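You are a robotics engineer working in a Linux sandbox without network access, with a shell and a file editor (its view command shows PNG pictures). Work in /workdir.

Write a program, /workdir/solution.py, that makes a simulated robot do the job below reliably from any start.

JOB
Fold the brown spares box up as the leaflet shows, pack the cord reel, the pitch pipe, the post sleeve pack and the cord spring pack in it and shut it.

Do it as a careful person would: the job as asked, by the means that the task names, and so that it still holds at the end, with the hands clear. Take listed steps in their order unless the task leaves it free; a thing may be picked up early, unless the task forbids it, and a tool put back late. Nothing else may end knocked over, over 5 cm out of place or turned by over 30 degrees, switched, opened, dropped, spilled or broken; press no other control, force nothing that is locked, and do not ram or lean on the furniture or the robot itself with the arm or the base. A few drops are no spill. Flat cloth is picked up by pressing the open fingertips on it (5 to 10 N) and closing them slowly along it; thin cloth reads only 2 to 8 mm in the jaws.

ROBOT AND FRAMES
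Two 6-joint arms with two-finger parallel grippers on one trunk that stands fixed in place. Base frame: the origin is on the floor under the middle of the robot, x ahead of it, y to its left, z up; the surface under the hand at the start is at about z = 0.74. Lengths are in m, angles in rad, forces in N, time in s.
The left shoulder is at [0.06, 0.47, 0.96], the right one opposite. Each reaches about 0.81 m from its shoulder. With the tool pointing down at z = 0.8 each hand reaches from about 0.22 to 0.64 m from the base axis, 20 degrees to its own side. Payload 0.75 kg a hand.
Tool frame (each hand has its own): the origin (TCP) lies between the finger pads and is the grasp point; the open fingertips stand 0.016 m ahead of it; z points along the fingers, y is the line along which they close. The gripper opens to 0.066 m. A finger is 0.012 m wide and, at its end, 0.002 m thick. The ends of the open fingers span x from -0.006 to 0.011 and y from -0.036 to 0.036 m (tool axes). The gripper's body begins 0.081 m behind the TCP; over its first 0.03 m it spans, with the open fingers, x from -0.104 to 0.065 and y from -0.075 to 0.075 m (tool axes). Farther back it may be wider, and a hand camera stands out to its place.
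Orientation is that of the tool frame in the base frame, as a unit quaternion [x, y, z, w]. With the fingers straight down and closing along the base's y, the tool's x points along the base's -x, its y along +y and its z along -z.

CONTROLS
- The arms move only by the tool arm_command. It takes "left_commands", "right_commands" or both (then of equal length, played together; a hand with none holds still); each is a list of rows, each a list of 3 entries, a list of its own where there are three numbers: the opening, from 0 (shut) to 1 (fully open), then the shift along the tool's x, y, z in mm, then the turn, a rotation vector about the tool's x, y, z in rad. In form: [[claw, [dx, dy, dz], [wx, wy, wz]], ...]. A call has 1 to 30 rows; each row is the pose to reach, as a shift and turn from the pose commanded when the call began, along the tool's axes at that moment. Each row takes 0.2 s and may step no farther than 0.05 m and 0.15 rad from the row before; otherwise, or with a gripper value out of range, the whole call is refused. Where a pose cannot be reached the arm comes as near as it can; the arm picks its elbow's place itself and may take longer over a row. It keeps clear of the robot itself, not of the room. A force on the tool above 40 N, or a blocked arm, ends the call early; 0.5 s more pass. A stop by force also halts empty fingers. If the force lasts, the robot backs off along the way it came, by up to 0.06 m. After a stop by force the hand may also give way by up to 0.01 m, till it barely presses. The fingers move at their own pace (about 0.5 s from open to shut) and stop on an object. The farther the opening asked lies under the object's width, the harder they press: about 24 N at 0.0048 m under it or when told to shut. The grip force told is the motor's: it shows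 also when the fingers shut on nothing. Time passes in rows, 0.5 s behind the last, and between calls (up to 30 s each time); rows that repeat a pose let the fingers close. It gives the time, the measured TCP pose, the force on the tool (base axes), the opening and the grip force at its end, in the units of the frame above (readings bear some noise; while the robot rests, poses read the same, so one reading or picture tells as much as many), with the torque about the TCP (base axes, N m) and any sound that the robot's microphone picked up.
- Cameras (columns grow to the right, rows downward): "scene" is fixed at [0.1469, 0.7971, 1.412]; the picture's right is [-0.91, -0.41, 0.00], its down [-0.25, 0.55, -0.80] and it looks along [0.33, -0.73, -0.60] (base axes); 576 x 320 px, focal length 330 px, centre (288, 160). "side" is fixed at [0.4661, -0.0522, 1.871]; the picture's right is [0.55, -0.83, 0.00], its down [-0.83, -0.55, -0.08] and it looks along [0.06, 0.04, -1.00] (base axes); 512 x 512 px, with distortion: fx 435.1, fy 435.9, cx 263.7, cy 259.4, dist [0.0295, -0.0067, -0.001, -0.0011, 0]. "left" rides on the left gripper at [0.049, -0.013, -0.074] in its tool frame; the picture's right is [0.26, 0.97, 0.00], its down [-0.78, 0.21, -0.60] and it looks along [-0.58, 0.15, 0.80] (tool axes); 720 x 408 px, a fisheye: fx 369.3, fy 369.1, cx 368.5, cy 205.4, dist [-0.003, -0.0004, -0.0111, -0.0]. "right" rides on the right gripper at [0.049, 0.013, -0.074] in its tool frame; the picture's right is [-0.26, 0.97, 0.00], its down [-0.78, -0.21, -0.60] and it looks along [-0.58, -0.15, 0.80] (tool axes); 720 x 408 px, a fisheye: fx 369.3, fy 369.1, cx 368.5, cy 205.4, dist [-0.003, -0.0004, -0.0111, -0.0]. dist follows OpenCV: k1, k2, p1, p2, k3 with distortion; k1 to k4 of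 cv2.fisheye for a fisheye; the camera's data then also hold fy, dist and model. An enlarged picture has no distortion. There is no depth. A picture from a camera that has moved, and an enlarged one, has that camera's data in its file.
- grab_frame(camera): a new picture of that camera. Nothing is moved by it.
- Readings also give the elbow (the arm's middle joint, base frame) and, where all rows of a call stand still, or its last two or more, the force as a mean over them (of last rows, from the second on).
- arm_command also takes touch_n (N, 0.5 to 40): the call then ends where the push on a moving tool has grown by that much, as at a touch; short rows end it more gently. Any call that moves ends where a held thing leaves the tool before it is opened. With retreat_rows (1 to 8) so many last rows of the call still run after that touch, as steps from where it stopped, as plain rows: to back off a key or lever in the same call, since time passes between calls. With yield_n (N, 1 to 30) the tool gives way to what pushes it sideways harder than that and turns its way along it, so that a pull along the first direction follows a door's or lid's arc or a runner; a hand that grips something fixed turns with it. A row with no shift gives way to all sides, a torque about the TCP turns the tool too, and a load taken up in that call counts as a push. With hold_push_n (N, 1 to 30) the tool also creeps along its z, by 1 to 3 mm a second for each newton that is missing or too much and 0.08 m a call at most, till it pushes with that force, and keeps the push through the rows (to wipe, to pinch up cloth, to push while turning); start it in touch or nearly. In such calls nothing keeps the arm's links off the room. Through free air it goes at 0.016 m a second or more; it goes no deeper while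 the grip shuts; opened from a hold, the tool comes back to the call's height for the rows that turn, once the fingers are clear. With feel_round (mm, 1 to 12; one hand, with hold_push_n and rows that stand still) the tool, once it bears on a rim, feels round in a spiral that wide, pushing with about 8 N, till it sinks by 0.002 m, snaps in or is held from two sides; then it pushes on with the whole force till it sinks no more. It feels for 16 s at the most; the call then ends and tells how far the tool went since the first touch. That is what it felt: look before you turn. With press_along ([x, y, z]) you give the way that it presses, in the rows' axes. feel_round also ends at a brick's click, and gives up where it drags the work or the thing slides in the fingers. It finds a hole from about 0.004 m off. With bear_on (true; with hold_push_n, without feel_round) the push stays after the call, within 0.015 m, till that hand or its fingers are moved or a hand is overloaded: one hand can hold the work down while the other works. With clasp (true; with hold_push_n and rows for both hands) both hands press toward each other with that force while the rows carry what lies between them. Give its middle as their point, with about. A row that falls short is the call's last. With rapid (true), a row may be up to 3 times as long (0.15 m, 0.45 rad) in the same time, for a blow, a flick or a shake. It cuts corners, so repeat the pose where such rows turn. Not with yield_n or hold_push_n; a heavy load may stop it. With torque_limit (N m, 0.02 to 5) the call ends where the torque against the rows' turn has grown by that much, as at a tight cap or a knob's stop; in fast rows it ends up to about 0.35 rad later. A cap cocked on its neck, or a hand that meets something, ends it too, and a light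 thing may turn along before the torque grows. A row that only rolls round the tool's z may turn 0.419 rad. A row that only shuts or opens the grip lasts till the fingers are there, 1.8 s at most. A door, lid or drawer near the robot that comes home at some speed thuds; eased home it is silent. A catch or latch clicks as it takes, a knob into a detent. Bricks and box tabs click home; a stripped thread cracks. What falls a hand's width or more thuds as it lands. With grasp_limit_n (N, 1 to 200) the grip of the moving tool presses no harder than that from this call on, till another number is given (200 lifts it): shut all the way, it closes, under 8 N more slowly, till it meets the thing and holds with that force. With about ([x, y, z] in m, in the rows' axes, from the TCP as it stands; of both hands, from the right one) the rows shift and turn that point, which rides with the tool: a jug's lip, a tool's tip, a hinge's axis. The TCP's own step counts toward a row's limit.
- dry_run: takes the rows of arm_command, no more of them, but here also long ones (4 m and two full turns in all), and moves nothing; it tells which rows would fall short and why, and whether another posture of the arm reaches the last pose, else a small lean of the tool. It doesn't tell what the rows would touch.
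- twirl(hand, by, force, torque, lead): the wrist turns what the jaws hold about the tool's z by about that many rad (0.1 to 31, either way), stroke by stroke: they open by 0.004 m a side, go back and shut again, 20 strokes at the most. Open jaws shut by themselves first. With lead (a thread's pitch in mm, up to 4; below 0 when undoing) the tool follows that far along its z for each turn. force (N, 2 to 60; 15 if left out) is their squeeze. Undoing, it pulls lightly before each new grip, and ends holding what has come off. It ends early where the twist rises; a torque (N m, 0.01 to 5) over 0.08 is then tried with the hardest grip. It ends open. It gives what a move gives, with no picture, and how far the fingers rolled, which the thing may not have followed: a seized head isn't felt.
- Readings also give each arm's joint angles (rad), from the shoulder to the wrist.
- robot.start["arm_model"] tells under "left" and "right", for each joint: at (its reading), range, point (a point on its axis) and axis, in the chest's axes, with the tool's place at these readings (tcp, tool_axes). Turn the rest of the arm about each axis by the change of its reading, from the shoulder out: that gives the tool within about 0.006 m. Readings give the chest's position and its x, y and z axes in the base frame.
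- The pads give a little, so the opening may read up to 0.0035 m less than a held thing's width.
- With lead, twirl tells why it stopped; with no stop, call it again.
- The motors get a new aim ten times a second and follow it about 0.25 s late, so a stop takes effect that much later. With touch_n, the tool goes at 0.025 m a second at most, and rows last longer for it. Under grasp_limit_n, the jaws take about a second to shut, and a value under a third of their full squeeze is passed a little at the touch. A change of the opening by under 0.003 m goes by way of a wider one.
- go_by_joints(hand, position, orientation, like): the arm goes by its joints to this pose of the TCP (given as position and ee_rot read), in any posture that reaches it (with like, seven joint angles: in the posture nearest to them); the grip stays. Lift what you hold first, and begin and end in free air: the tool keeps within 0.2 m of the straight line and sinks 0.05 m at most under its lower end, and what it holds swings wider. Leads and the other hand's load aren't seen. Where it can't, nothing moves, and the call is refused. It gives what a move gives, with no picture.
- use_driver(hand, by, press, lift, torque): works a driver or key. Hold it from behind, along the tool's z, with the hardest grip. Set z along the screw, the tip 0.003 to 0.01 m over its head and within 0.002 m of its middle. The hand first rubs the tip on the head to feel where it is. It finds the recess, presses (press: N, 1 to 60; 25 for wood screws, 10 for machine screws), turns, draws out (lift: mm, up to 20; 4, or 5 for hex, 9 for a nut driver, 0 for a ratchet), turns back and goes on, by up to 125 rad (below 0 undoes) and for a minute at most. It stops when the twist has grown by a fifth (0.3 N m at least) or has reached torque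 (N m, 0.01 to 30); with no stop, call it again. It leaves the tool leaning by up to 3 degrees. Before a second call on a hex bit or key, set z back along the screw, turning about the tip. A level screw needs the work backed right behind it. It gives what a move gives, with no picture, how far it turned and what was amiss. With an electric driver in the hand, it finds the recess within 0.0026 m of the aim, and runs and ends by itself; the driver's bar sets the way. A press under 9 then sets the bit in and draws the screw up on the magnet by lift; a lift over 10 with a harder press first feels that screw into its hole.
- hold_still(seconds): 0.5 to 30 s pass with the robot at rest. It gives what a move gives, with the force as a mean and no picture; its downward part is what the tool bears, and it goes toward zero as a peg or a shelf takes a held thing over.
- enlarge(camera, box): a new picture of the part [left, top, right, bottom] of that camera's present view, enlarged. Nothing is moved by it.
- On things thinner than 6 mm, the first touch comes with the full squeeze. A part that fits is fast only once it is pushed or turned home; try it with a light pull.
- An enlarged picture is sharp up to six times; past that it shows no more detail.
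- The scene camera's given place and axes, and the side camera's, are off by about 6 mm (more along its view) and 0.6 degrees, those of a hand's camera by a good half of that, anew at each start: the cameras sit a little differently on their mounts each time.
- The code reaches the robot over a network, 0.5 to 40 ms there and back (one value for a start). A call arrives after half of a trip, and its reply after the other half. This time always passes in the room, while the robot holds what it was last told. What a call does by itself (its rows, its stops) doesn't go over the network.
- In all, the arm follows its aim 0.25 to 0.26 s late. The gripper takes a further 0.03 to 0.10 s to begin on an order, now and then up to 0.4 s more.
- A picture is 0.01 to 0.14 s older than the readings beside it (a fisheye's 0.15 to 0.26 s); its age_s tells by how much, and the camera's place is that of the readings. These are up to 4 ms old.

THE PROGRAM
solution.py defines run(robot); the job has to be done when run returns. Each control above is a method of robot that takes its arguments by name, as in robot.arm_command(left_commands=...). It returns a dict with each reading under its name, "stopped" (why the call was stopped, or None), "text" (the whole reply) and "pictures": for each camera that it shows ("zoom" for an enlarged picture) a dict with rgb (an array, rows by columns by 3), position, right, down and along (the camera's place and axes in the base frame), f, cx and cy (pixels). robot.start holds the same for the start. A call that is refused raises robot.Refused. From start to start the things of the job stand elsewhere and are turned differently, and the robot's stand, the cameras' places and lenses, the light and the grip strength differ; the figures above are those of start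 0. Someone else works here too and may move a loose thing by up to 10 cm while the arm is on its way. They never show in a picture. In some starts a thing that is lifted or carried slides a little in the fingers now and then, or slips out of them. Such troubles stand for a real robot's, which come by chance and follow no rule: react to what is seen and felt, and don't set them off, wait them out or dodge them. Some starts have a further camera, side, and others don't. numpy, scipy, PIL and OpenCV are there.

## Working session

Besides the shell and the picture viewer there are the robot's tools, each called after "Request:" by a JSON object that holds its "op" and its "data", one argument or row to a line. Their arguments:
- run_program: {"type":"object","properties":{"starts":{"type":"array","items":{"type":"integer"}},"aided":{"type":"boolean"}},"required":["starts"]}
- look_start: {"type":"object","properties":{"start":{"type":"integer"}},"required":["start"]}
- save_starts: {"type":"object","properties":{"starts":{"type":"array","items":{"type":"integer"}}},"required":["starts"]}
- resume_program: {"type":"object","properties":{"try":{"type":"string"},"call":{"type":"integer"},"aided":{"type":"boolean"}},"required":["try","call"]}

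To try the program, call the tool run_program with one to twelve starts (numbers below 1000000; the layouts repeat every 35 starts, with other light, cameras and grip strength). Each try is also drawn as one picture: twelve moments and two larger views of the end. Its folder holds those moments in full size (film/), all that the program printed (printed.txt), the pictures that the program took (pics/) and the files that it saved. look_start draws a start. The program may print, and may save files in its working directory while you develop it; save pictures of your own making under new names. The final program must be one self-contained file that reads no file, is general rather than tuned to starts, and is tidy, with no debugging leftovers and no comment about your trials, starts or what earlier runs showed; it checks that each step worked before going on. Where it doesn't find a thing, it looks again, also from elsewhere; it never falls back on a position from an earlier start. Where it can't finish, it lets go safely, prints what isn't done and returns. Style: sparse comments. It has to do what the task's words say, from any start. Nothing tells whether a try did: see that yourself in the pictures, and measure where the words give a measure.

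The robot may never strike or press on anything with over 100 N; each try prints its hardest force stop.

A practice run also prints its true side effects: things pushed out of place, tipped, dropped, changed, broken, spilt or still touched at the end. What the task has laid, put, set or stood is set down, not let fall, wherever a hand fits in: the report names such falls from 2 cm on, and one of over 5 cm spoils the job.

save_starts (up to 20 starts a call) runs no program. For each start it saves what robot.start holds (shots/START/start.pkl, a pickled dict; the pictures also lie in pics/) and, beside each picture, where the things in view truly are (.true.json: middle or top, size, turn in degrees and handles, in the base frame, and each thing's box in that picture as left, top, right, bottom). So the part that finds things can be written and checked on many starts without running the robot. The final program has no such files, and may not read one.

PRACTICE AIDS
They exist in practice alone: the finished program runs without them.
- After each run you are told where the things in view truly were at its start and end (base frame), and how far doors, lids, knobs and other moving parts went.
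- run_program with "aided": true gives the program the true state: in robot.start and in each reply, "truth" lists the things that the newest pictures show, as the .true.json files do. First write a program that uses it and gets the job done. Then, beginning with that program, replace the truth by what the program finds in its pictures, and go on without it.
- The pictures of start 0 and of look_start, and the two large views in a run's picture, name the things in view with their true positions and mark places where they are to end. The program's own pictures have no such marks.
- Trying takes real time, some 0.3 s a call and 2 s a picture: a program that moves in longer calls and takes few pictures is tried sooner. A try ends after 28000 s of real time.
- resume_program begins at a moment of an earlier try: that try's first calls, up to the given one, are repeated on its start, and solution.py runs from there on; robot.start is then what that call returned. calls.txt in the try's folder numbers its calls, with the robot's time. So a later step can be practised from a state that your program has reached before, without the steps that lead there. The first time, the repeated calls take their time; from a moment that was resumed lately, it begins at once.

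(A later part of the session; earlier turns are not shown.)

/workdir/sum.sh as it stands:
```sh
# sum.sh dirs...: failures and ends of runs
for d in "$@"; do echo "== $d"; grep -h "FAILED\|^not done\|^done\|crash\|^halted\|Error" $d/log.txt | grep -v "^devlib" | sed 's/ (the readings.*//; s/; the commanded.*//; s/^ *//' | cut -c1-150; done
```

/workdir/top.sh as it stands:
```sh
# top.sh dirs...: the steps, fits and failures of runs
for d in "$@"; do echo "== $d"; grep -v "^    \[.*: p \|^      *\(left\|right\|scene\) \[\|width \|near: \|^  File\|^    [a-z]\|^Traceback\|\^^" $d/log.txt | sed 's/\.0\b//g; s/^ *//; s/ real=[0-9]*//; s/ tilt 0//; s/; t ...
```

Request:
{"op": "run_program", "data": {
  "starts": [1,2,3,4,6,7],
  "aided": true
}}

```text
start 1: the program ran to its end; ended at 879 s after 552 calls; force stops 0; side effects: none; picture: runs/078_start1/film.png
truly, at the start (base frame, m): brown spares box middle [0.4, 0.019, 0.741], turned 162.0 degrees; cord reel middle [0.619, 0.273, 0.751], turned 154.0 degrees; brown spares box inside top [0.4, 0.018, 0.743], turned 162.0 degrees; pitch pipe middle [0.297, 0.279, 0.749], turned -164.0 degrees; post sleeve pack middle [0.536, -0.27, 0.75], turned -69.0 degrees; cord spring pack middle [0.559, -0.367, 0.749], turned 108.0 degrees; brown spares box right front ear middle [0.318, 0.163, 0.741], turned to -0.0 degrees (shut 90.0, open 0.0); brown spares box wall top middle [0.443, 0.154, 0.741], turned to -0.0 degrees (shut 90.0, open 0.0); brown spares box inner wall middle [0.451, 0.181, 0.741], turned to -0.0 degrees (shut 90.0, open 0.0); brown spares box front wall middle [0.434, 0.126, 0.741], turned to -0.0 degrees (shut 90.0, open 0.0); brown spares box right side middle [0.284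, 0.056, 0.741], turned to 0.0 degrees (shut 90.0, open 0.0); brown spares box right back ear middle [0.25, -0.051, 0.741], turned to 0.0 degrees (shut 90.0, open 0.0); brown spares box left front ear middle [0.55, 0.09, 0.741], turned to -0.0 degrees (shut 90.0, open 0.0); brown spares box right lid wing middle [0.227, -0.159, 0.741], turned to 0.0 degrees (shut 90.0, open 0.0); brown spares box back wall middle [0.366, -0.088, 0.741], turned to -0.0 degrees (shut 90.0, open 0.0); brown spares box lid middle [0.334, -0.19, 0.741], turned to 0.0 degrees (shut 90.0, open 0.0)
truly, at the end (base frame, m): brown spares box middle [0.43, 0.06, 0.741], turned -178.0 degrees; cord reel middle [0.559, 0.299, 0.751], turned 155.0 degrees; brown spares box inside top [0.43, 0.059, 0.743], turned -178.0 degrees; pitch pipe middle [0.297, 0.279, 0.749], turned -164.0 degrees; post sleeve pack middle [0.484, -0.432, 0.75], turned -87.0 degrees; cord spring pack middle [0.559, -0.367, 0.749], turned 108.0 degrees; brown spares box wall top middle [0.427, 0.144, 0.793], turned to 87.8 degrees (shut 90.0, open 0.0); brown spares box front wall middle [0.427, 0.147, 0.767], turned to 89.4 degrees (shut 90.0, open 0.0); brown spares box inner wall middle [0.427, 0.14, 0.768], turned to 91.4 degrees (shut 90.0, open 0.0); brown spares box right front ear middle [0.36, 0.141, 0.766], turned to 89.6 degrees (shut 90.0, open 0.0); brown spares box left front ear middle [0.494, 0.146, 0.767], turned to 89.6 degrees (shut 90.0, open 0.0); brown spares box right back ear middle [0.366, -0.021, 0.766], turned to 99.1 degrees (shut 90.0, open 0.0); brown spares box right side middle [0.334, 0.057, 0.767], turned to 91.2 degrees (shut 90.0, open 0.0); brown spares box right lid wing middle [0.327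, -0.161, 0.772], turned to 0.3 degrees (shut 90.0, open 0.0); brown spares box left side middle [0.526, 0.064, 0.767], turned to 90.8 degrees (shut 90.0, open 0.0); brown spares box lid middle [0.439, -0.154, 0.771], turned to 17.1 degrees (shut 90.0, open 0.0)
truly, parts that move: brown spares box right front ear turns from 90 (shut) to 0 (open) degrees: -0 at the start, -68.7 to 159.4 on the way, 89.6 at the end; brown spares box wall top turns from 90 (shut) to 0 (open) degrees: -0 at the start, -0 to 98.2 on the way, 87.8 at the end; brown spares box inner wall turns from 90 (shut) to 0 (open) degrees: -0 at the start, -0 to 112.5 on the way, 91.4 at the end; brown spares box front wall turns from 90 (shut) to 0 (open) degrees: -0 at the start, -0 to 90.6 on the way, 89.4 at the end; brown spares box right side turns from 90 (shut) to 0 (open) degrees: 0 at the start, 0 to 158 on the way, 91.2 at the end; brown spares box right back ear turns from 90 (shut) to 0 (open) degrees: 0 at the start, -68.7 to 165.4 on the way, 99.1 at the end; brown spares box left front ear turns from 90 (shut) to 0 (open) degrees: -0 at the start, -64.4 to 157.8 on the way, 89.6 at the end; brown spares box right lid wing turns from 90 (shut) to 0 (open) degrees: 0 at the start, 0 to 0.4 on the way, 0.3 at the end
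not done: lifting the lid (it did not stay as it was put)

start 2: the program ran to its end; ended at 1119 s after 740 calls; force stops 0; side effects: none; picture: runs/078_start2/film.png
truly, at the start (base frame, m): brown spares box middle [0.395, 0.125, 0.741], turned 154.0 degrees; cord reel middle [0.444, 0.397, 0.751], turned -47.0 degrees; brown spares box inside top [0.394, 0.123, 0.743], turned 154.0 degrees; pitch pipe middle [0.598, 0.412, 0.749], turned -116.0 degrees; post sleeve pack middle [0.476, -0.25, 0.75], turned -134.0 degrees; cord spring pack middle [0.608, -0.254, 0.749], turned -126.0 degrees; brown spares box inner wall middle [0.47, 0.277, 0.741], turned to -0.0 degrees (shut 90.0, open 0.0); brown spares box wall top middle [0.458, 0.251, 0.741], turned to -0.0 degrees (shut 90.0, open 0.0); brown spares box front wall middle [0.445, 0.225, 0.741], turned to -0.0 degrees (shut 90.0, open 0.0); brown spares box right front ear middle [0.335, 0.279, 0.741], turned to -0.0 degrees (shut 90.0, open 0.0); brown spares box lid middle [0.298, -0.072, 0.741], turned to -0.0 degrees (shut 90.0, open 0.0); brown spares box left lid wing middle [0.397, -0.124, 0.741], turned to 0.0 degrees (shut 90.0, open 0.0); brown spares box back wall middle [0.345, 0.024, 0.741], turned to -0.0 degrees (shut 90.0, open 0.0); brown spares box left back ear middle [0.455, -0.03, 0.741], turned to 0.0 degrees (shut 90.0, open 0.0); brown spares box lid flap middle [0.253, -0.164, 0.741], turned to 0.0 degrees (shut 90.0, open 0.0); brown spares box left front ear middle [0.554, 0.172, 0.741], turned to -0.0 degrees (shut 90.0, open 0.0)
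truly, at the end (base frame, m): brown spares box middle [0.377, 0.069, 0.741], turned 153.0 degrees; cord reel middle [0.397, 0.02, 0.754], turned -179.0 degrees; brown spares box inside top [0.376, 0.068, 0.743], turned 153.0 degrees; pitch pipe middle [0.422, 0.074, 0.752], turned 108.0 degrees; post sleeve pack middle [0.324, 0.063, 0.753], turned 152.0 degrees; cord spring pack middle [0.351, 0.115, 0.752], turned 152.0 degrees; brown spares box lid flap middle [0.305, -0.073, 0.943], turned to 77.8 degrees (shut 90.0, open 0.0); brown spares box left lid wing middle [0.399, -0.09, 0.865], turned to 90.0 degrees (shut 90.0, open 0.0); brown spares box lid middle [0.309, -0.065, 0.855], turned to 24.3 degrees (shut 90.0, open 0.0); brown spares box wall top middle [0.414, 0.144, 0.793], turned to 88.0 degrees (shut 90.0, open 0.0); brown spares box left side middle [0.463, 0.026, 0.767], turned to 90.1 degrees (shut 90.0, open 0.0); brown spares box left front ear middle [0.474, 0.113, 0.767], turned to 89.6 degrees (shut 90.0, open 0.0); brown spares box inner wall middle [0.413, 0.14, 0.768], turned to 91.1 degrees (shut 90.0, open 0.0); brown spares box front wall middle [0.416, 0.147, 0.767], turned to 89.4 degrees (shut 90.0, open 0.0); brown spares box right lid wing middle [0.232, -0.006, 0.865], turned to 81.7 degrees (shut 90.0, open 0.0); brown spares box left back ear middle [0.4, -0.034, 0.767], turned to 92.9 degrees (shut 90.0, open 0.0)
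truly, parts that move: brown spares box inner wall turns from 90 (shut) to 0 (open) degrees: -0 at the start, -0 to 110 on the way, 91.1 at the end; brown spares box wall top turns from 90 (shut) to 0 (open) degrees: -0 at the start, -0 to 98.2 on the way, 88 at the end; brown spares box front wall turns from 90 (shut) to 0 (open) degrees: -0 at the start, -0 to 90.5 on the way, 89.4 at the end; brown spares box right front ear turns from 90 (shut) to 0 (open) degrees: -0 at the start, -43.1 to 156.7 on the way, 89.6 at the end; brown spares box lid turns from 90 (shut) to 0 (open) degrees: -0 at the start, -0.2 to 50.4 on the way, 24.3 at the end; brown spares box left lid wing turns from 90 (shut) to 0 (open) degrees: 0 at the start, -0.4 to 151.9 on the way, 90 at the end; brown spares box back wall turns from 90 (shut) to 0 (open) degrees: -0 at the start, -0.4 to 91.4 on the way, 45.8 at the end; brown spares box left back ear turns from 90 (shut) to 0 (open) degrees: 0 at the start, -39.6 to 159.5 on the way, 92.9 at the end
not done: moving the box into reach (the right hand does not reach [0.217 0.024 1.063])

start 3: the program ran to its end; ended at 885 s after 564 calls; force stops 0; side effects: none; picture: runs/078_start3/film.png
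truly, at the start (base frame, m): brown spares box middle [0.437, 0.072, 0.741], turned -179.0 degrees; cord reel middle [0.495, 0.335, 0.751], turned -145.0 degrees; brown spares box inside top [0.437, 0.07, 0.743], turned -179.0 degrees; pitch pipe middle [0.378, 0.354, 0.749], turned 3.0 degrees; post sleeve pack middle [0.333, -0.351, 0.75], turned 123.0 degrees; cord spring pack middle [0.474, -0.427, 0.749], turned -156.0 degrees; brown spares box right lid wing middle [0.33, -0.153, 0.741], turned to 0.0 degrees (shut 90.0, open 0.0); brown spares box right back ear middle [0.318, -0.042, 0.741], turned to 0.0 degrees (shut 90.0, open 0.0); brown spares box lid middle [0.442, -0.147, 0.741], turned to 0.0 degrees (shut 90.0, open 0.0); brown spares box back wall middle [0.44, -0.04, 0.741], turned to -0.0 degrees (shut 90.0, open 0.0); brown spares box right front ear middle [0.313, 0.182, 0.741], turned to -0.0 degrees (shut 90.0, open 0.0); brown spares box front wall middle [0.435, 0.184, 0.741], turned to -0.0 degrees (shut 90.0, open 0.0); brown spares box wall top middle [0.434, 0.213, 0.741], turned to -0.0 degrees (shut 90.0, open 0.0); brown spares box inner wall middle [0.434, 0.241, 0.741], turned to -0.0 degrees (shut 90.0, open 0.0); brown spares box lid flap middle [0.444, -0.25, 0.741], turned to 0.0 degrees (shut 90.0, open 0.0); brown spares box right side middle [0.315, 0.069, 0.741], turned to 0.0 degrees (shut 90.0, open 0.0)
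truly, at the end (base frame, m): brown spares box middle [0.437, 0.041, 0.741], turned -177.0 degrees; cord reel middle [0.537, 0.354, 0.751], turned -142.0 degrees; brown spares box inside top [0.437, 0.039, 0.743], turned -177.0 degrees; pitch pipe middle [0.378, 0.354, 0.749], turned 3.0 degrees; post sleeve pack middle [0.335, -0.386, 0.75], turned 116.0 degrees; cord spring pack middle [0.474, -0.427, 0.749], turned -156.0 degrees; brown spares box wall top middle [0.432, 0.124, 0.793], turned to 88.1 degrees (shut 90.0, open 0.0); brown spares box front wall middle [0.432, 0.127, 0.767], turned to 89.4 degrees (shut 90.0, open 0.0); brown spares box inner wall middle [0.432, 0.12, 0.768], turned to 91.1 degrees (shut 90.0, open 0.0); brown spares box right front ear middle [0.365, 0.12, 0.766], turned to 89.6 degrees (shut 90.0, open 0.0); brown spares box left front ear middle [0.499, 0.128, 0.767], turned to 89.6 degrees (shut 90.0, open 0.0); brown spares box right back ear middle [0.374, -0.042, 0.766], turned to 98.3 degrees (shut 90.0, open 0.0); brown spares box right lid wing middle [0.338, -0.181, 0.778], turned to 0.4 degrees (shut 90.0, open 0.0); brown spares box right side middle [0.341, 0.035, 0.767], turned to 91.4 degrees (shut 90.0, open 0.0); brown spares box left side middle [0.533, 0.046, 0.767], turned to 90.1 degrees (shut 90.0, open 0.0); brown spares box lid middle [0.449, -0.171, 0.777], turned to 19.7 degrees (shut 90.0, open 0.0)
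truly, parts that move: brown spares box right lid wing turns from 90 (shut) to 0 (open) degrees: 0 at the start, 0 to 0.5 on the way, 0.4 at the end; brown spares box right back ear turns from 90 (shut) to 0 (open) degrees: 0 at the start, -47.8 to 164.3 on the way, 98.3 at the end; brown spares box lid turns from 90 (shut) to 0 (open) degrees: 0 at the start, -0.2 to 70.4 on the way, 19.7 at the end; brown spares box back wall turns from 90 (shut) to 0 (open) degrees: -0 at the start, -0.3 to 5.8 on the way, 3.6 at the end; brown spares box right front ear turns from 90 (shut) to 0 (open) degrees: -0 at the start, -47.9 to 158.3 on the way, 89.6 at the end; brown spares box front wall turns from 90 (shut) to 0 (open) degrees: -0 at the start, -0 to 90.6 on the way, 89.4 at the end; brown spares box wall top turns from 90 (shut) to 0 (open) degrees: -0 at the start, -0 to 98.4 on the way, 88.1 at the end; brown spares box inner wall turns from 90 (shut) to 0 (open) degrees: -0 at the start, -0 to 111.8 on the way, 91.1 at the end
not done: lifting the lid (it did not stay as it was put)

start 4: the program ran to its end; ended at 639 s after 430 calls; force stops 0; side effects: none; picture: runs/078_start4/film.png
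truly, at the start (base frame, m): brown spares box middle [0.483, 0.039, 0.741], turned 166.0 degrees; cord reel middle [0.38, 0.326, 0.751], turned 18.0 degrees; brown spares box inside top [0.482, 0.037, 0.743], turned 166.0 degrees; pitch pipe middle [0.506, 0.313, 0.749], turned 87.0 degrees; post sleeve pack middle [0.393, -0.465, 0.75], turned 81.0 degrees; cord spring pack middle [0.39, -0.375, 0.749], turned -137.0 degrees; brown spares box right front ear middle [0.393, 0.178, 0.741], turned to -0.0 degrees (shut 90.0, open 0.0); brown spares box right side middle [0.364, 0.069, 0.741], turned to 0.0 degrees (shut 90.0, open 0.0); brown spares box right lid wing middle [0.319, -0.149, 0.741], turned to 0.0 degrees (shut 90.0, open 0.0); brown spares box right back ear middle [0.337, -0.039, 0.741], turned to 0.0 degrees (shut 90.0, open 0.0); brown spares box front wall middle [0.511, 0.147, 0.741], turned to -0.0 degrees (shut 90.0, open 0.0); brown spares box lid middle [0.428, -0.174, 0.741], turned to 0.0 degrees (shut 90.0, open 0.0); brown spares box wall top middle [0.518, 0.175, 0.741], turned to -0.0 degrees (shut 90.0, open 0.0); brown spares box inner wall middle [0.525, 0.203, 0.741], turned to -0.0 degrees (shut 90.0, open 0.0); brown spares box back wall middle [0.455, -0.07, 0.741], turned to -0.0 degrees (shut 90.0, open 0.0); brown spares box lid flap middle [0.403, -0.273, 0.741], turned to 0.0 degrees (shut 90.0, open 0.0)
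truly, at the end (base frame, m): brown spares box middle [0.44, 0.058, 0.741], turned 173.0 degrees; cord reel middle [0.38, 0.326, 0.751], turned 18.0 degrees; brown spares box inside top [0.44, 0.056, 0.743], turned 173.0 degrees; pitch pipe middle [0.538, 0.315, 0.749], turned 89.0 degrees; post sleeve pack middle [0.393, -0.465, 0.75], turned 81.0 degrees; cord spring pack middle [0.39, -0.375, 0.749], turned -137.0 degrees; brown spares box left side middle [0.536, 0.047, 0.767], turned to 89.6 degrees (shut 90.0, open 0.0); brown spares box left front ear middle [0.517, 0.133, 0.767], turned to 89.6 degrees (shut 90.0, open 0.0); brown spares box wall top middle [0.45, 0.141, 0.793], turned to 88.9 degrees (shut 90.0, open 0.0); brown spares box lid flap middle [0.411, -0.19, 0.905], turned to 1.4 degrees (shut 90.0, open 0.0); brown spares box inner wall middle [0.45, 0.137, 0.768], turned to 90.3 degrees (shut 90.0, open 0.0); brown spares box front wall middle [0.45, 0.144, 0.767], turned to 89.4 degrees (shut 90.0, open 0.0); brown spares box left back ear middle [0.499, -0.03, 0.767], turned to 95.0 degrees (shut 90.0, open 0.0); brown spares box right front ear middle [0.383, 0.149, 0.767], turned to 89.6 degrees (shut 90.0, open 0.0); brown spares box back wall middle [0.428, -0.051, 0.752], turned to 24.0 degrees (shut 90.0, open 0.0); brown spares box left lid wing middle [0.53, -0.141, 0.828], turned to 0.2 degrees (shut 90.0, open 0.0)
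truly, parts that move: brown spares box right front ear turns from 90 (shut) to 0 (open) degrees: -0 at the start, -71.6 to 156.5 on the way, 89.6 at the end; brown spares box right side turns from 90 (shut) to 0 (open) degrees: 0 at the start, 0 to 158.8 on the way, 90.5 at the end; brown spares box right lid wing turns from 90 (shut) to 0 (open) degrees: 0 at the start, 0 to 0.1 on the way, 0.1 at the end; brown spares box right back ear turns from 90 (shut) to 0 (open) degrees: 0 at the start, -71.5 to 164.2 on the way, 96.1 at the end; brown spares box front wall turns from 90 (shut) to 0 (open) degrees: -0 at the start, -0 to 90.5 on the way, 89.4 at the end; brown spares box lid turns from 90 (shut) to 0 (open) degrees: 0 at the start, -0.1 to 55.9 on the way, 55.8 at the end; brown spares box wall top turns from 90 (shut) to 0 (open) degrees: -0 at the start, -0 to 97.2 on the way, 88.9 at the end; brown spares box inner wall turns from 90 (shut) to 0 (open) degrees: -0 at the start, -0 to 109.6 on the way, 90.3 at the end
not done: lifting the lid (the right hand does not reach [ 0.309 -0.041  1.063])

start 6: the program ran to its end; ended at 1046 s after 720 calls; force stops 1, the hardest at 40 N; side effects: none; picture: runs/078_start6/film.png
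truly, at the start (base frame, m): brown spares box middle [0.406, -0.019, 0.741], turned -157.0 degrees; cord reel middle [0.483, 0.45, 0.751], turned 170.0 degrees; brown spares box inside top [0.407, -0.02, 0.743], turned -157.0 degrees; pitch pipe middle [0.553, 0.343, 0.749], turned -133.0 degrees; post sleeve pack middle [0.434, -0.425, 0.75], turned -176.0 degrees; cord spring pack middle [0.601, -0.382, 0.749], turned -165.0 degrees; brown spares box right back ear middle [0.338, -0.17, 0.741], turned to 0.0 degrees (shut 90.0, open 0.0); brown spares box inner wall middle [0.34, 0.137, 0.741], turned to -0.0 degrees (shut 90.0, open 0.0); brown spares box right side middle [0.294, -0.067, 0.741], turned to 0.0 degrees (shut 90.0, open 0.0); brown spares box wall top middle [0.351, 0.111, 0.741], turned to -0.0 degrees (shut 90.0, open 0.0); brown spares box front wall middle [0.362, 0.084, 0.741], turned to -0.0 degrees (shut 90.0, open 0.0); brown spares box back wall middle [0.45, -0.122, 0.741], turned to -0.0 degrees (shut 90.0, open 0.0); brown spares box right front ear middle [0.25, 0.037, 0.741], turned to -0.0 degrees (shut 90.0, open 0.0); brown spares box left front ear middle [0.475, 0.132, 0.741], turned to -0.0 degrees (shut 90.0, open 0.0); brown spares box right lid wing middle [0.391, -0.268, 0.741], turned to 0.0 degrees (shut 90.0, open 0.0); brown spares box lid middle [0.492, -0.221, 0.741], turned to 0.0 degrees (shut 90.0, open 0.0)
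truly, at the end (base frame, m): brown spares box middle [0.377, -0.014, 0.741], turned 168.0 degrees; cord reel middle [0.409, -0.052, 0.754], turned 49.0 degrees; brown spares box inside top [0.377, -0.015, 0.743], turned 168.0 degrees; pitch pipe middle [0.421, 0.007, 0.752], turned 107.0 degrees; post sleeve pack middle [0.325, -0.035, 0.753], turned 168.0 degrees; cord spring pack middle [0.338, 0.021, 0.752], turned 168.0 degrees; brown spares box wall top middle [0.394, 0.068, 0.793], turned to 88.2 degrees (shut 90.0, open 0.0); brown spares box lid flap middle [0.392, 0.06, 0.77], turned to 87.1 degrees (shut 90.0, open 0.0); brown spares box front wall middle [0.395, 0.071, 0.767], turned to 89.4 degrees (shut 90.0, open 0.0); brown spares box inner wall middle [0.393, 0.064, 0.768], turned to 91.0 degrees (shut 90.0, open 0.0); brown spares box back wall middle [0.36, -0.099, 0.767], turned to 87.8 degrees (shut 90.0, open 0.0); brown spares box right front ear middle [0.329, 0.082, 0.767], turned to 89.6 degrees (shut 90.0, open 0.0); brown spares box left front ear middle [0.46, 0.055, 0.767], turned to 89.6 degrees (shut 90.0, open 0.0); brown spares box lid middle [0.376, -0.02, 0.792], turned to 92.7 degrees (shut 90.0, open 0.0); brown spares box right back ear middle [0.294, -0.08, 0.767], turned to 92.5 degrees (shut 90.0, open 0.0); brown spares box left back ear middle [0.427, -0.108, 0.767], turned to 92.2 degrees (shut 90.0, open 0.0)
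truly, parts that move: brown spares box right back ear turns from 90 (shut) to 0 (open) degrees: 0 at the start, -64 to 163.7 on the way, 92.5 at the end; brown spares box inner wall turns from 90 (shut) to 0 (open) degrees: -0 at the start, -0 to 110.2 on the way, 91 at the end; brown spares box right side turns from 90 (shut) to 0 (open) degrees: 0 at the start, 0 to 156.5 on the way, 90.7 at the end; brown spares box wall top turns from 90 (shut) to 0 (open) degrees: -0 at the start, -0 to 98.1 on the way, 88.2 at the end; brown spares box front wall turns from 90 (shut) to 0 (open) degrees: -0 at the start, -0 to 90.6 on the way, 89.4 at the end; brown spares box back wall turns from 90 (shut) to 0 (open) degrees: -0 at the start, -0.2 to 91.3 on the way, 87.8 at the end; brown spares box right front ear turns from 90 (shut) to 0 (open) degrees: -0 at the start, -64 to 159.9 on the way, 89.6 at the end; brown spares box left front ear turns from 90 (shut) to 0 (open) degrees: -0 at the start, -63.8 to 156.6 on the way, 89.6 at the end
done

start 7: the program ran to its end; ended at 985 s after 637 calls; force stops 0; side effects: none; picture: runs/078_start7/film.png
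truly, at the start (base frame, m): brown spares box middle [0.462, -0.078, 0.741], turned -168.0 degrees; cord reel middle [0.548, 0.292, 0.751], turned 138.0 degrees; brown spares box inside top [0.462, -0.08, 0.743], turned -168.0 degrees; pitch pipe middle [0.357, 0.324, 0.749], turned -180.0 degrees; post sleeve pack middle [0.296, -0.434, 0.75], turned 104.0 degrees; cord spring pack middle [0.416, -0.523, 0.749], turned -30.0 degrees; brown spares box inner wall middle [0.427, 0.088, 0.741], turned to -0.0 degrees (shut 90.0, open 0.0); brown spares box right front ear middle [0.319, 0.007, 0.741], turned to -0.0 degrees (shut 90.0, open 0.0); brown spares box wall top middle [0.433, 0.06, 0.741], turned to -0.0 degrees (shut 90.0, open 0.0); brown spares box front wall middle [0.439, 0.032, 0.741], turned to -0.0 degrees (shut 90.0, open 0.0); brown spares box right back ear middle [0.365, -0.213, 0.741], turned to 0.0 degrees (shut 90.0, open 0.0); brown spares box right lid wing middle [0.398, -0.319, 0.741], turned to 0.0 degrees (shut 90.0, open 0.0); brown spares box back wall middle [0.485, -0.188, 0.741], turned to -0.0 degrees (shut 90.0, open 0.0); brown spares box right side middle [0.342, -0.103, 0.741], turned to 0.0 degrees (shut 90.0, open 0.0); brown spares box lid middle [0.507, -0.293, 0.741], turned to 0.0 degrees (shut 90.0, open 0.0); brown spares box left front ear middle [0.558, 0.057, 0.741], turned to -0.0 degrees (shut 90.0, open 0.0)
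truly, at the end (base frame, m): brown spares box middle [0.369, -0.013, 0.741], turned 170.0 degrees; cord reel middle [0.4, -0.055, 0.754], turned 35.0 degrees; brown spares box inside top [0.369, -0.015, 0.743], turned 170.0 degrees; pitch pipe middle [0.412, 0.005, 0.752], turned 80.0 degrees; post sleeve pack middle [0.316, -0.034, 0.753], turned -10.0 degrees; cord spring pack middle [0.321, 0.028, 0.752], turned 170.0 degrees; brown spares box wall top middle [0.384, 0.069, 0.793], turned to 87.9 degrees (shut 90.0, open 0.0); brown spares box lid flap middle [0.382, 0.061, 0.771], turned to 87.0 degrees (shut 90.0, open 0.0); brown spares box front wall middle [0.385, 0.072, 0.767], turned to 89.4 degrees (shut 90.0, open 0.0); brown spares box inner wall middle [0.383, 0.065, 0.768], turned to 91.3 degrees (shut 90.0, open 0.0); brown spares box back wall middle [0.353, -0.1, 0.767], turned to 87.5 degrees (shut 90.0, open 0.0); brown spares box left front ear middle [0.45, 0.057, 0.767], turned to 89.6 degrees (shut 90.0, open 0.0); brown spares box right front ear middle [0.318, 0.081, 0.767], turned to 89.6 degrees (shut 90.0, open 0.0); brown spares box right back ear middle [0.287, -0.083, 0.767], turned to 89.5 degrees (shut 90.0, open 0.0); brown spares box lid middle [0.368, -0.02, 0.792], turned to 92.7 degrees (shut 90.0, open 0.0); brown spares box left back ear middle [0.421, -0.108, 0.767], turned to 89.5 degrees (shut 90.0, open 0.0)
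truly, parts that move: brown spares box inner wall turns from 90 (shut) to 0 (open) degrees: -0 at the start, -0 to 109.7 on the way, 91.3 at the end; brown spares box right front ear turns from 90 (shut) to 0 (open) degrees: -0 at the start, -67.3 to 158.2 on the way, 89.6 at the end; brown spares box wall top turns from 90 (shut) to 0 (open) degrees: -0 at the start, -0 to 97.5 on the way, 87.9 at the end; brown spares box front wall turns from 90 (shut) to 0 (open) degrees: -0 at the start, -0 to 90.5 on the way, 89.4 at the end; brown spares box right back ear turns from 90 (shut) to 0 (open) degrees: 0 at the start, -67.3 to 162.1 on the way, 89.5 at the end; brown spares box right lid wing turns from 90 (shut) to 0 (open) degrees: 0 at the start, -0.4 to 152.7 on the way, 89.8 at the end; brown spares box back wall turns from 90 (shut) to 0 (open) degrees: -0 at the start, -0 to 91.3 on the way, 87.5 at the end; brown spares box right side turns from 90 (shut) to 0 (open) degrees: 0 at the start, 0 to 157.6 on the way, 90.2 at the end
done
```

```bash
cd /workdir; ./sum.sh runs/078_*
```

```text
== runs/078_start1
[367] FAILED: the box has moved
[493] FAILED: the box has moved
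not done: lifting the lid (it did not stay as it was put) t=879 real=1660
== runs/078_start2
[728] FAILED: the box has moved
not done: moving the box into reach (the right hand does not reach [0.217 0.024 1.063]) t=1119 real=2077
== runs/078_start3
[439] FAILED: the box has moved
[507] FAILED: the box has moved
not done: lifting the lid (it did not stay as it was put) t=885 real=1657
== runs/078_start4
not done: lifting the lid (the right hand does not reach [ 0.309 -0.041  1.063]) t=639 real=1216
== runs/078_start6
[289] FAILED: stopped in row 10 (right hand): the force on the tool passed its limit at 40 N
done t=1046 real=1985
== runs/078_start7
[414] FAILED: the box has moved
done t=985 real=1754
```

```bash
cd /workdir; c() { grep -v "^  File\|^    [a-z]\|Traceback\|\^^\|width\|side taken" | sed 's/\.0\b//g; s/^ *//; s/ real=[0-9]*//' | cut -c1-135; }; for s in 1 4; do echo == $s; sed -n '/near back ear/,$p' runs/078_start$s/log.txt | c | grep -v "105:\|back:\|pinch:" | head -32; done; for s in 2 6 7; do echo == $s; sed -n '/lifting the lid/,/far wing/p' runs/078_start$s/log.txt | c | grep "fit\|held\|steep\|FAIL\|90 62"; done
```

```text
== 1
[312] t=457 folding the near back ear in
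[320] near: misfit 0.002 shift [0.4 -0.7 0.1] 37
[332] t=501 fit [426.4 55.7 181.4] err [-1.6 -0.3 -0.1] NBE=94(94) n=541/649 mis=0.002
[332] t=501 lifting the lid
[339] near: misfit 0.002 shift [0.6 1.2 0.1] 23
[344] tipped: p [82 -36 86] err [1.1 0.1 4.4] F [9 7 -4] w 1.8 N 33 
[349] steep: p [59 40 224] err [1 -1.8 -0.4] F [-6 5 0] w 0 N 24 
[358] t=546 fit [425.8 56.8 181.6] err [-3.2 -0.2 -0.4] BW=3 lid=20(20) flap=0 n=501/597 mis=0.002
[358] t=546 folding the back ears further in
[367] near: misfit 0.094 shift [-0.1 -0.9 -0.7] 3
[367] FAILED: the box has moved
[380] t=573 fit [426.9 57.2 181.2] err [-1.1 0.2 -0.1]  n=538/645 mis=0.002
[380] t=573 folding the back ears further in
[387] near: misfit 0.002 shift [-0.3 1 0.7] 15
[397] t=610 fit [428.5 57.9 181.4] err [-1.5 -0.1 -0.1] NBE=92(98) n=542/642 mis=0.013
[397] t=610 lifting the lid
[402] near: misfit 0.002 shift [2.4 -4.9 -0.1] 7
[407] tipped: p [97 -35 28] err [0.1 0.5 -0.7] F [-8 -6 3] w 1.8 N 33 
[412] steep: p [59 40 226] err [1.1 -1.6 0.9] F [-6 5 -0] w 0 N 26 
[421] t=652 fit [426.4 58.2 181.3] err [-3.6 0.2 -0] BW=3 lid=18(18) flap=1 NBE=92(98) n=520/617 mis=0.002
[421] t=652 folding the back ears further in
[430] near: misfit 0.042 shift [2.1 -1 -0.4] 16
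[439] t=683 fit [426.3 58.4 180.5] err [-1.7 0.4 -0.5] FBE=92(99) n=541/685 mis=0.002
[439] t=683 folding the back ears further in
[449] near: misfit 0.003 shift [0.4 0.8 0.6] 14
[459] t=723 fit [428.5 59.4 181] err [-1.5 0.4 -0.3] FBE=92(99) NBE=92(99) n=535/651 mis=0.010
[459] t=723 lifting the lid
[465] near: misfit 0.004 shift [0.1 -7.2 -0.1] 9
[470] tipped: p [95 -39 27] err [-1.5 -3 -1.2] F [-0 -0 -0] w 1.8 N 32 
[475] steep: p [60 42 226] err [1.7 -0 1.7] F [-6 6 0] w 0 N 25 
[484] t=766 fit [426.2 58.8 181.5] err [-2.8 -0.2 0] BW=3 lid=18(18) flap=0 NBE=92(99) n=489/579 mis=0.002
[484] t=766 folding the back ears further in
== 4
[361] t=505 folding the near back ear in
[371] near: misfit 0.001 shift [-0.7 -0.2 0.3] 71
[383] t=550 fit [439.1 52.2 172.5] err [1.1 -5.8 -0.5] NBE=64(60) n=708/809 mis=0.002
[383] t=550 folding the near back ear in
[393] near: misfit 0.001 shift [-0.4 0.1 0.4] 23
[403] t=591 fit [440.5 53.2 172.7] err [1.5 -5.8 -0.2] NBE=94(96) n=709/819 mis=0.002
[403] t=591 lifting the lid
[410] near: misfit 0.018 shift [-2.9 -4.8 0.2] 32
[415] tipped: p [82 -36 83] err [1.4 -0.1 2.1] F [12 5 -3] w 1.8 N 33 
[420] steep: p [59 41 222] err [0.9 -0.8 -2.4] F [-5 5 -0] w 0 N 26 
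devlib.Failed: the right hand does not reach [ 0.309 -0.041  1.063]
not done: lifting the lid (the right hand does not reach [ 0.309 -0.041  1.063]) t=639
== 2
[370] near: misfit 0.002 shift [-0.5 -0.3 0.1] 32
[380] steep: p [60 41 224] err [2.2 -0.8 -0.1] F [-5 5 0] w 0 N 26 
[389] t=586 fit [423.8 41.3 180.6] err [-5.2 0.3 -0.4] BW=31 lid=16(18) flap=2(1) n=516/612 mis=0.002
[399] near: misfit 0.004 shift [1 -5.2 -0.2] 24
[406] 90 62: p [60 75 62] err [10.3 17.6 -7.7] F [-10 21 5] w 0 N 26 
[408] held: p [62 73 62] err [11.7 16.1 -7.6] F [-4 17 5] w 0 N 26 
[414] t=629 fit [423.2 43.9 180.7] err [-5.8 -0.1 0.1] BW=46 lid=16(19) flap=1(1) n=514/601 mis=0.002
[421] near: misfit 0.002 shift [2.2 1.2 0.6] 7
[431] t=650 fit [367.6 -19.1 170.1] err [-6.4 -0.1 -0]  n=402/478 mis=0.002
== 6
[430] near: misfit 0.003 shift [-0.1 0.8 0.5] 28
[440] steep: p [60 41 224] err [1.5 -1 -0.2] F [-6 4 1] w 0 N 25 
[449] t=633 fit [417.2 29.6 183.8] err [-5.8 4.6 1.2] BW=29 lid=20(22) flap=1(1) n=533/589 mis=0.002
[459] near: misfit 0.006 shift [1.9 -1.4 -0.2] 25
[466] 90 62: p [60 78 60] err [9.8 20.7 -9.2] F [-8 19 6] w 0 N 26 
[468] held: p [61 76 59] err [10.8 19 -10.2] F [-4 17 4] w 0 N 25 
[474] t=677 fit [415.9 30 183.7] err [-7.1 2 0.4] BW=48 lid=20(23) flap=0(1) n=410/477 mis=0.003
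[481] near: misfit 0.002 shift [1 0.4 0.9] 4
[491] t=696 fit [364.4 -17.5 168.7] err [-7.6 2.5 0.6]  n=333/422 mis=0.006
== 7
[328] near: misfit 0.021 shift [-1.8 -4 -0.1] 24
[338] steep: p [61 42 224] err [3 0.4 -0.3] F [-6 5 0] w 0 N 16 
[347] t=528 fit [422.4 41 182.4] err [2.4 -4 0.4] BW=26 lid=24(26) flap=2(1) n=544/616 mis=0.002
[357] near: misfit 0.005 shift [1.2 -1.7 0] 27
[364] 90 62: p [61 78 60] err [11.1 20.6 -10] F [-11 19 5] w 0 N 17 
[366] held: p [62 76 60] err [12.2 18.9 -9.4] F [-6 15 5] w 0 N 18 
[372] t=572 fit [422.3 42.4 181.5] err [2.3 -3.6 0.5] BW=49 lid=25(28) flap=1(1) n=530/602 mis=0.003
[378] near: misfit 0.006 shift [-0.5 -1.5 0.2] 5
[388] t=592 fit [367 -19.4 169.1] err [1 -4.4 0.4]  n=363/429 mis=0.002
```

```bash
cd /workdir; ls; wc -l src/*.py
```

```text
dev
fk.sh
lg.sh
log.sh
logs.sh
montage.py
pics
runs
shots
solution.py
src
start0
sum.sh
tab.py
top.sh
v
   73 src/a_base.py
  385 src/b_arm.py
  117 src/c_box.py
  318 src/d_view.py
  474 src/e_fold.py
  144 src/f_pack.py
  288 src/g_job.py
 1799 total
```

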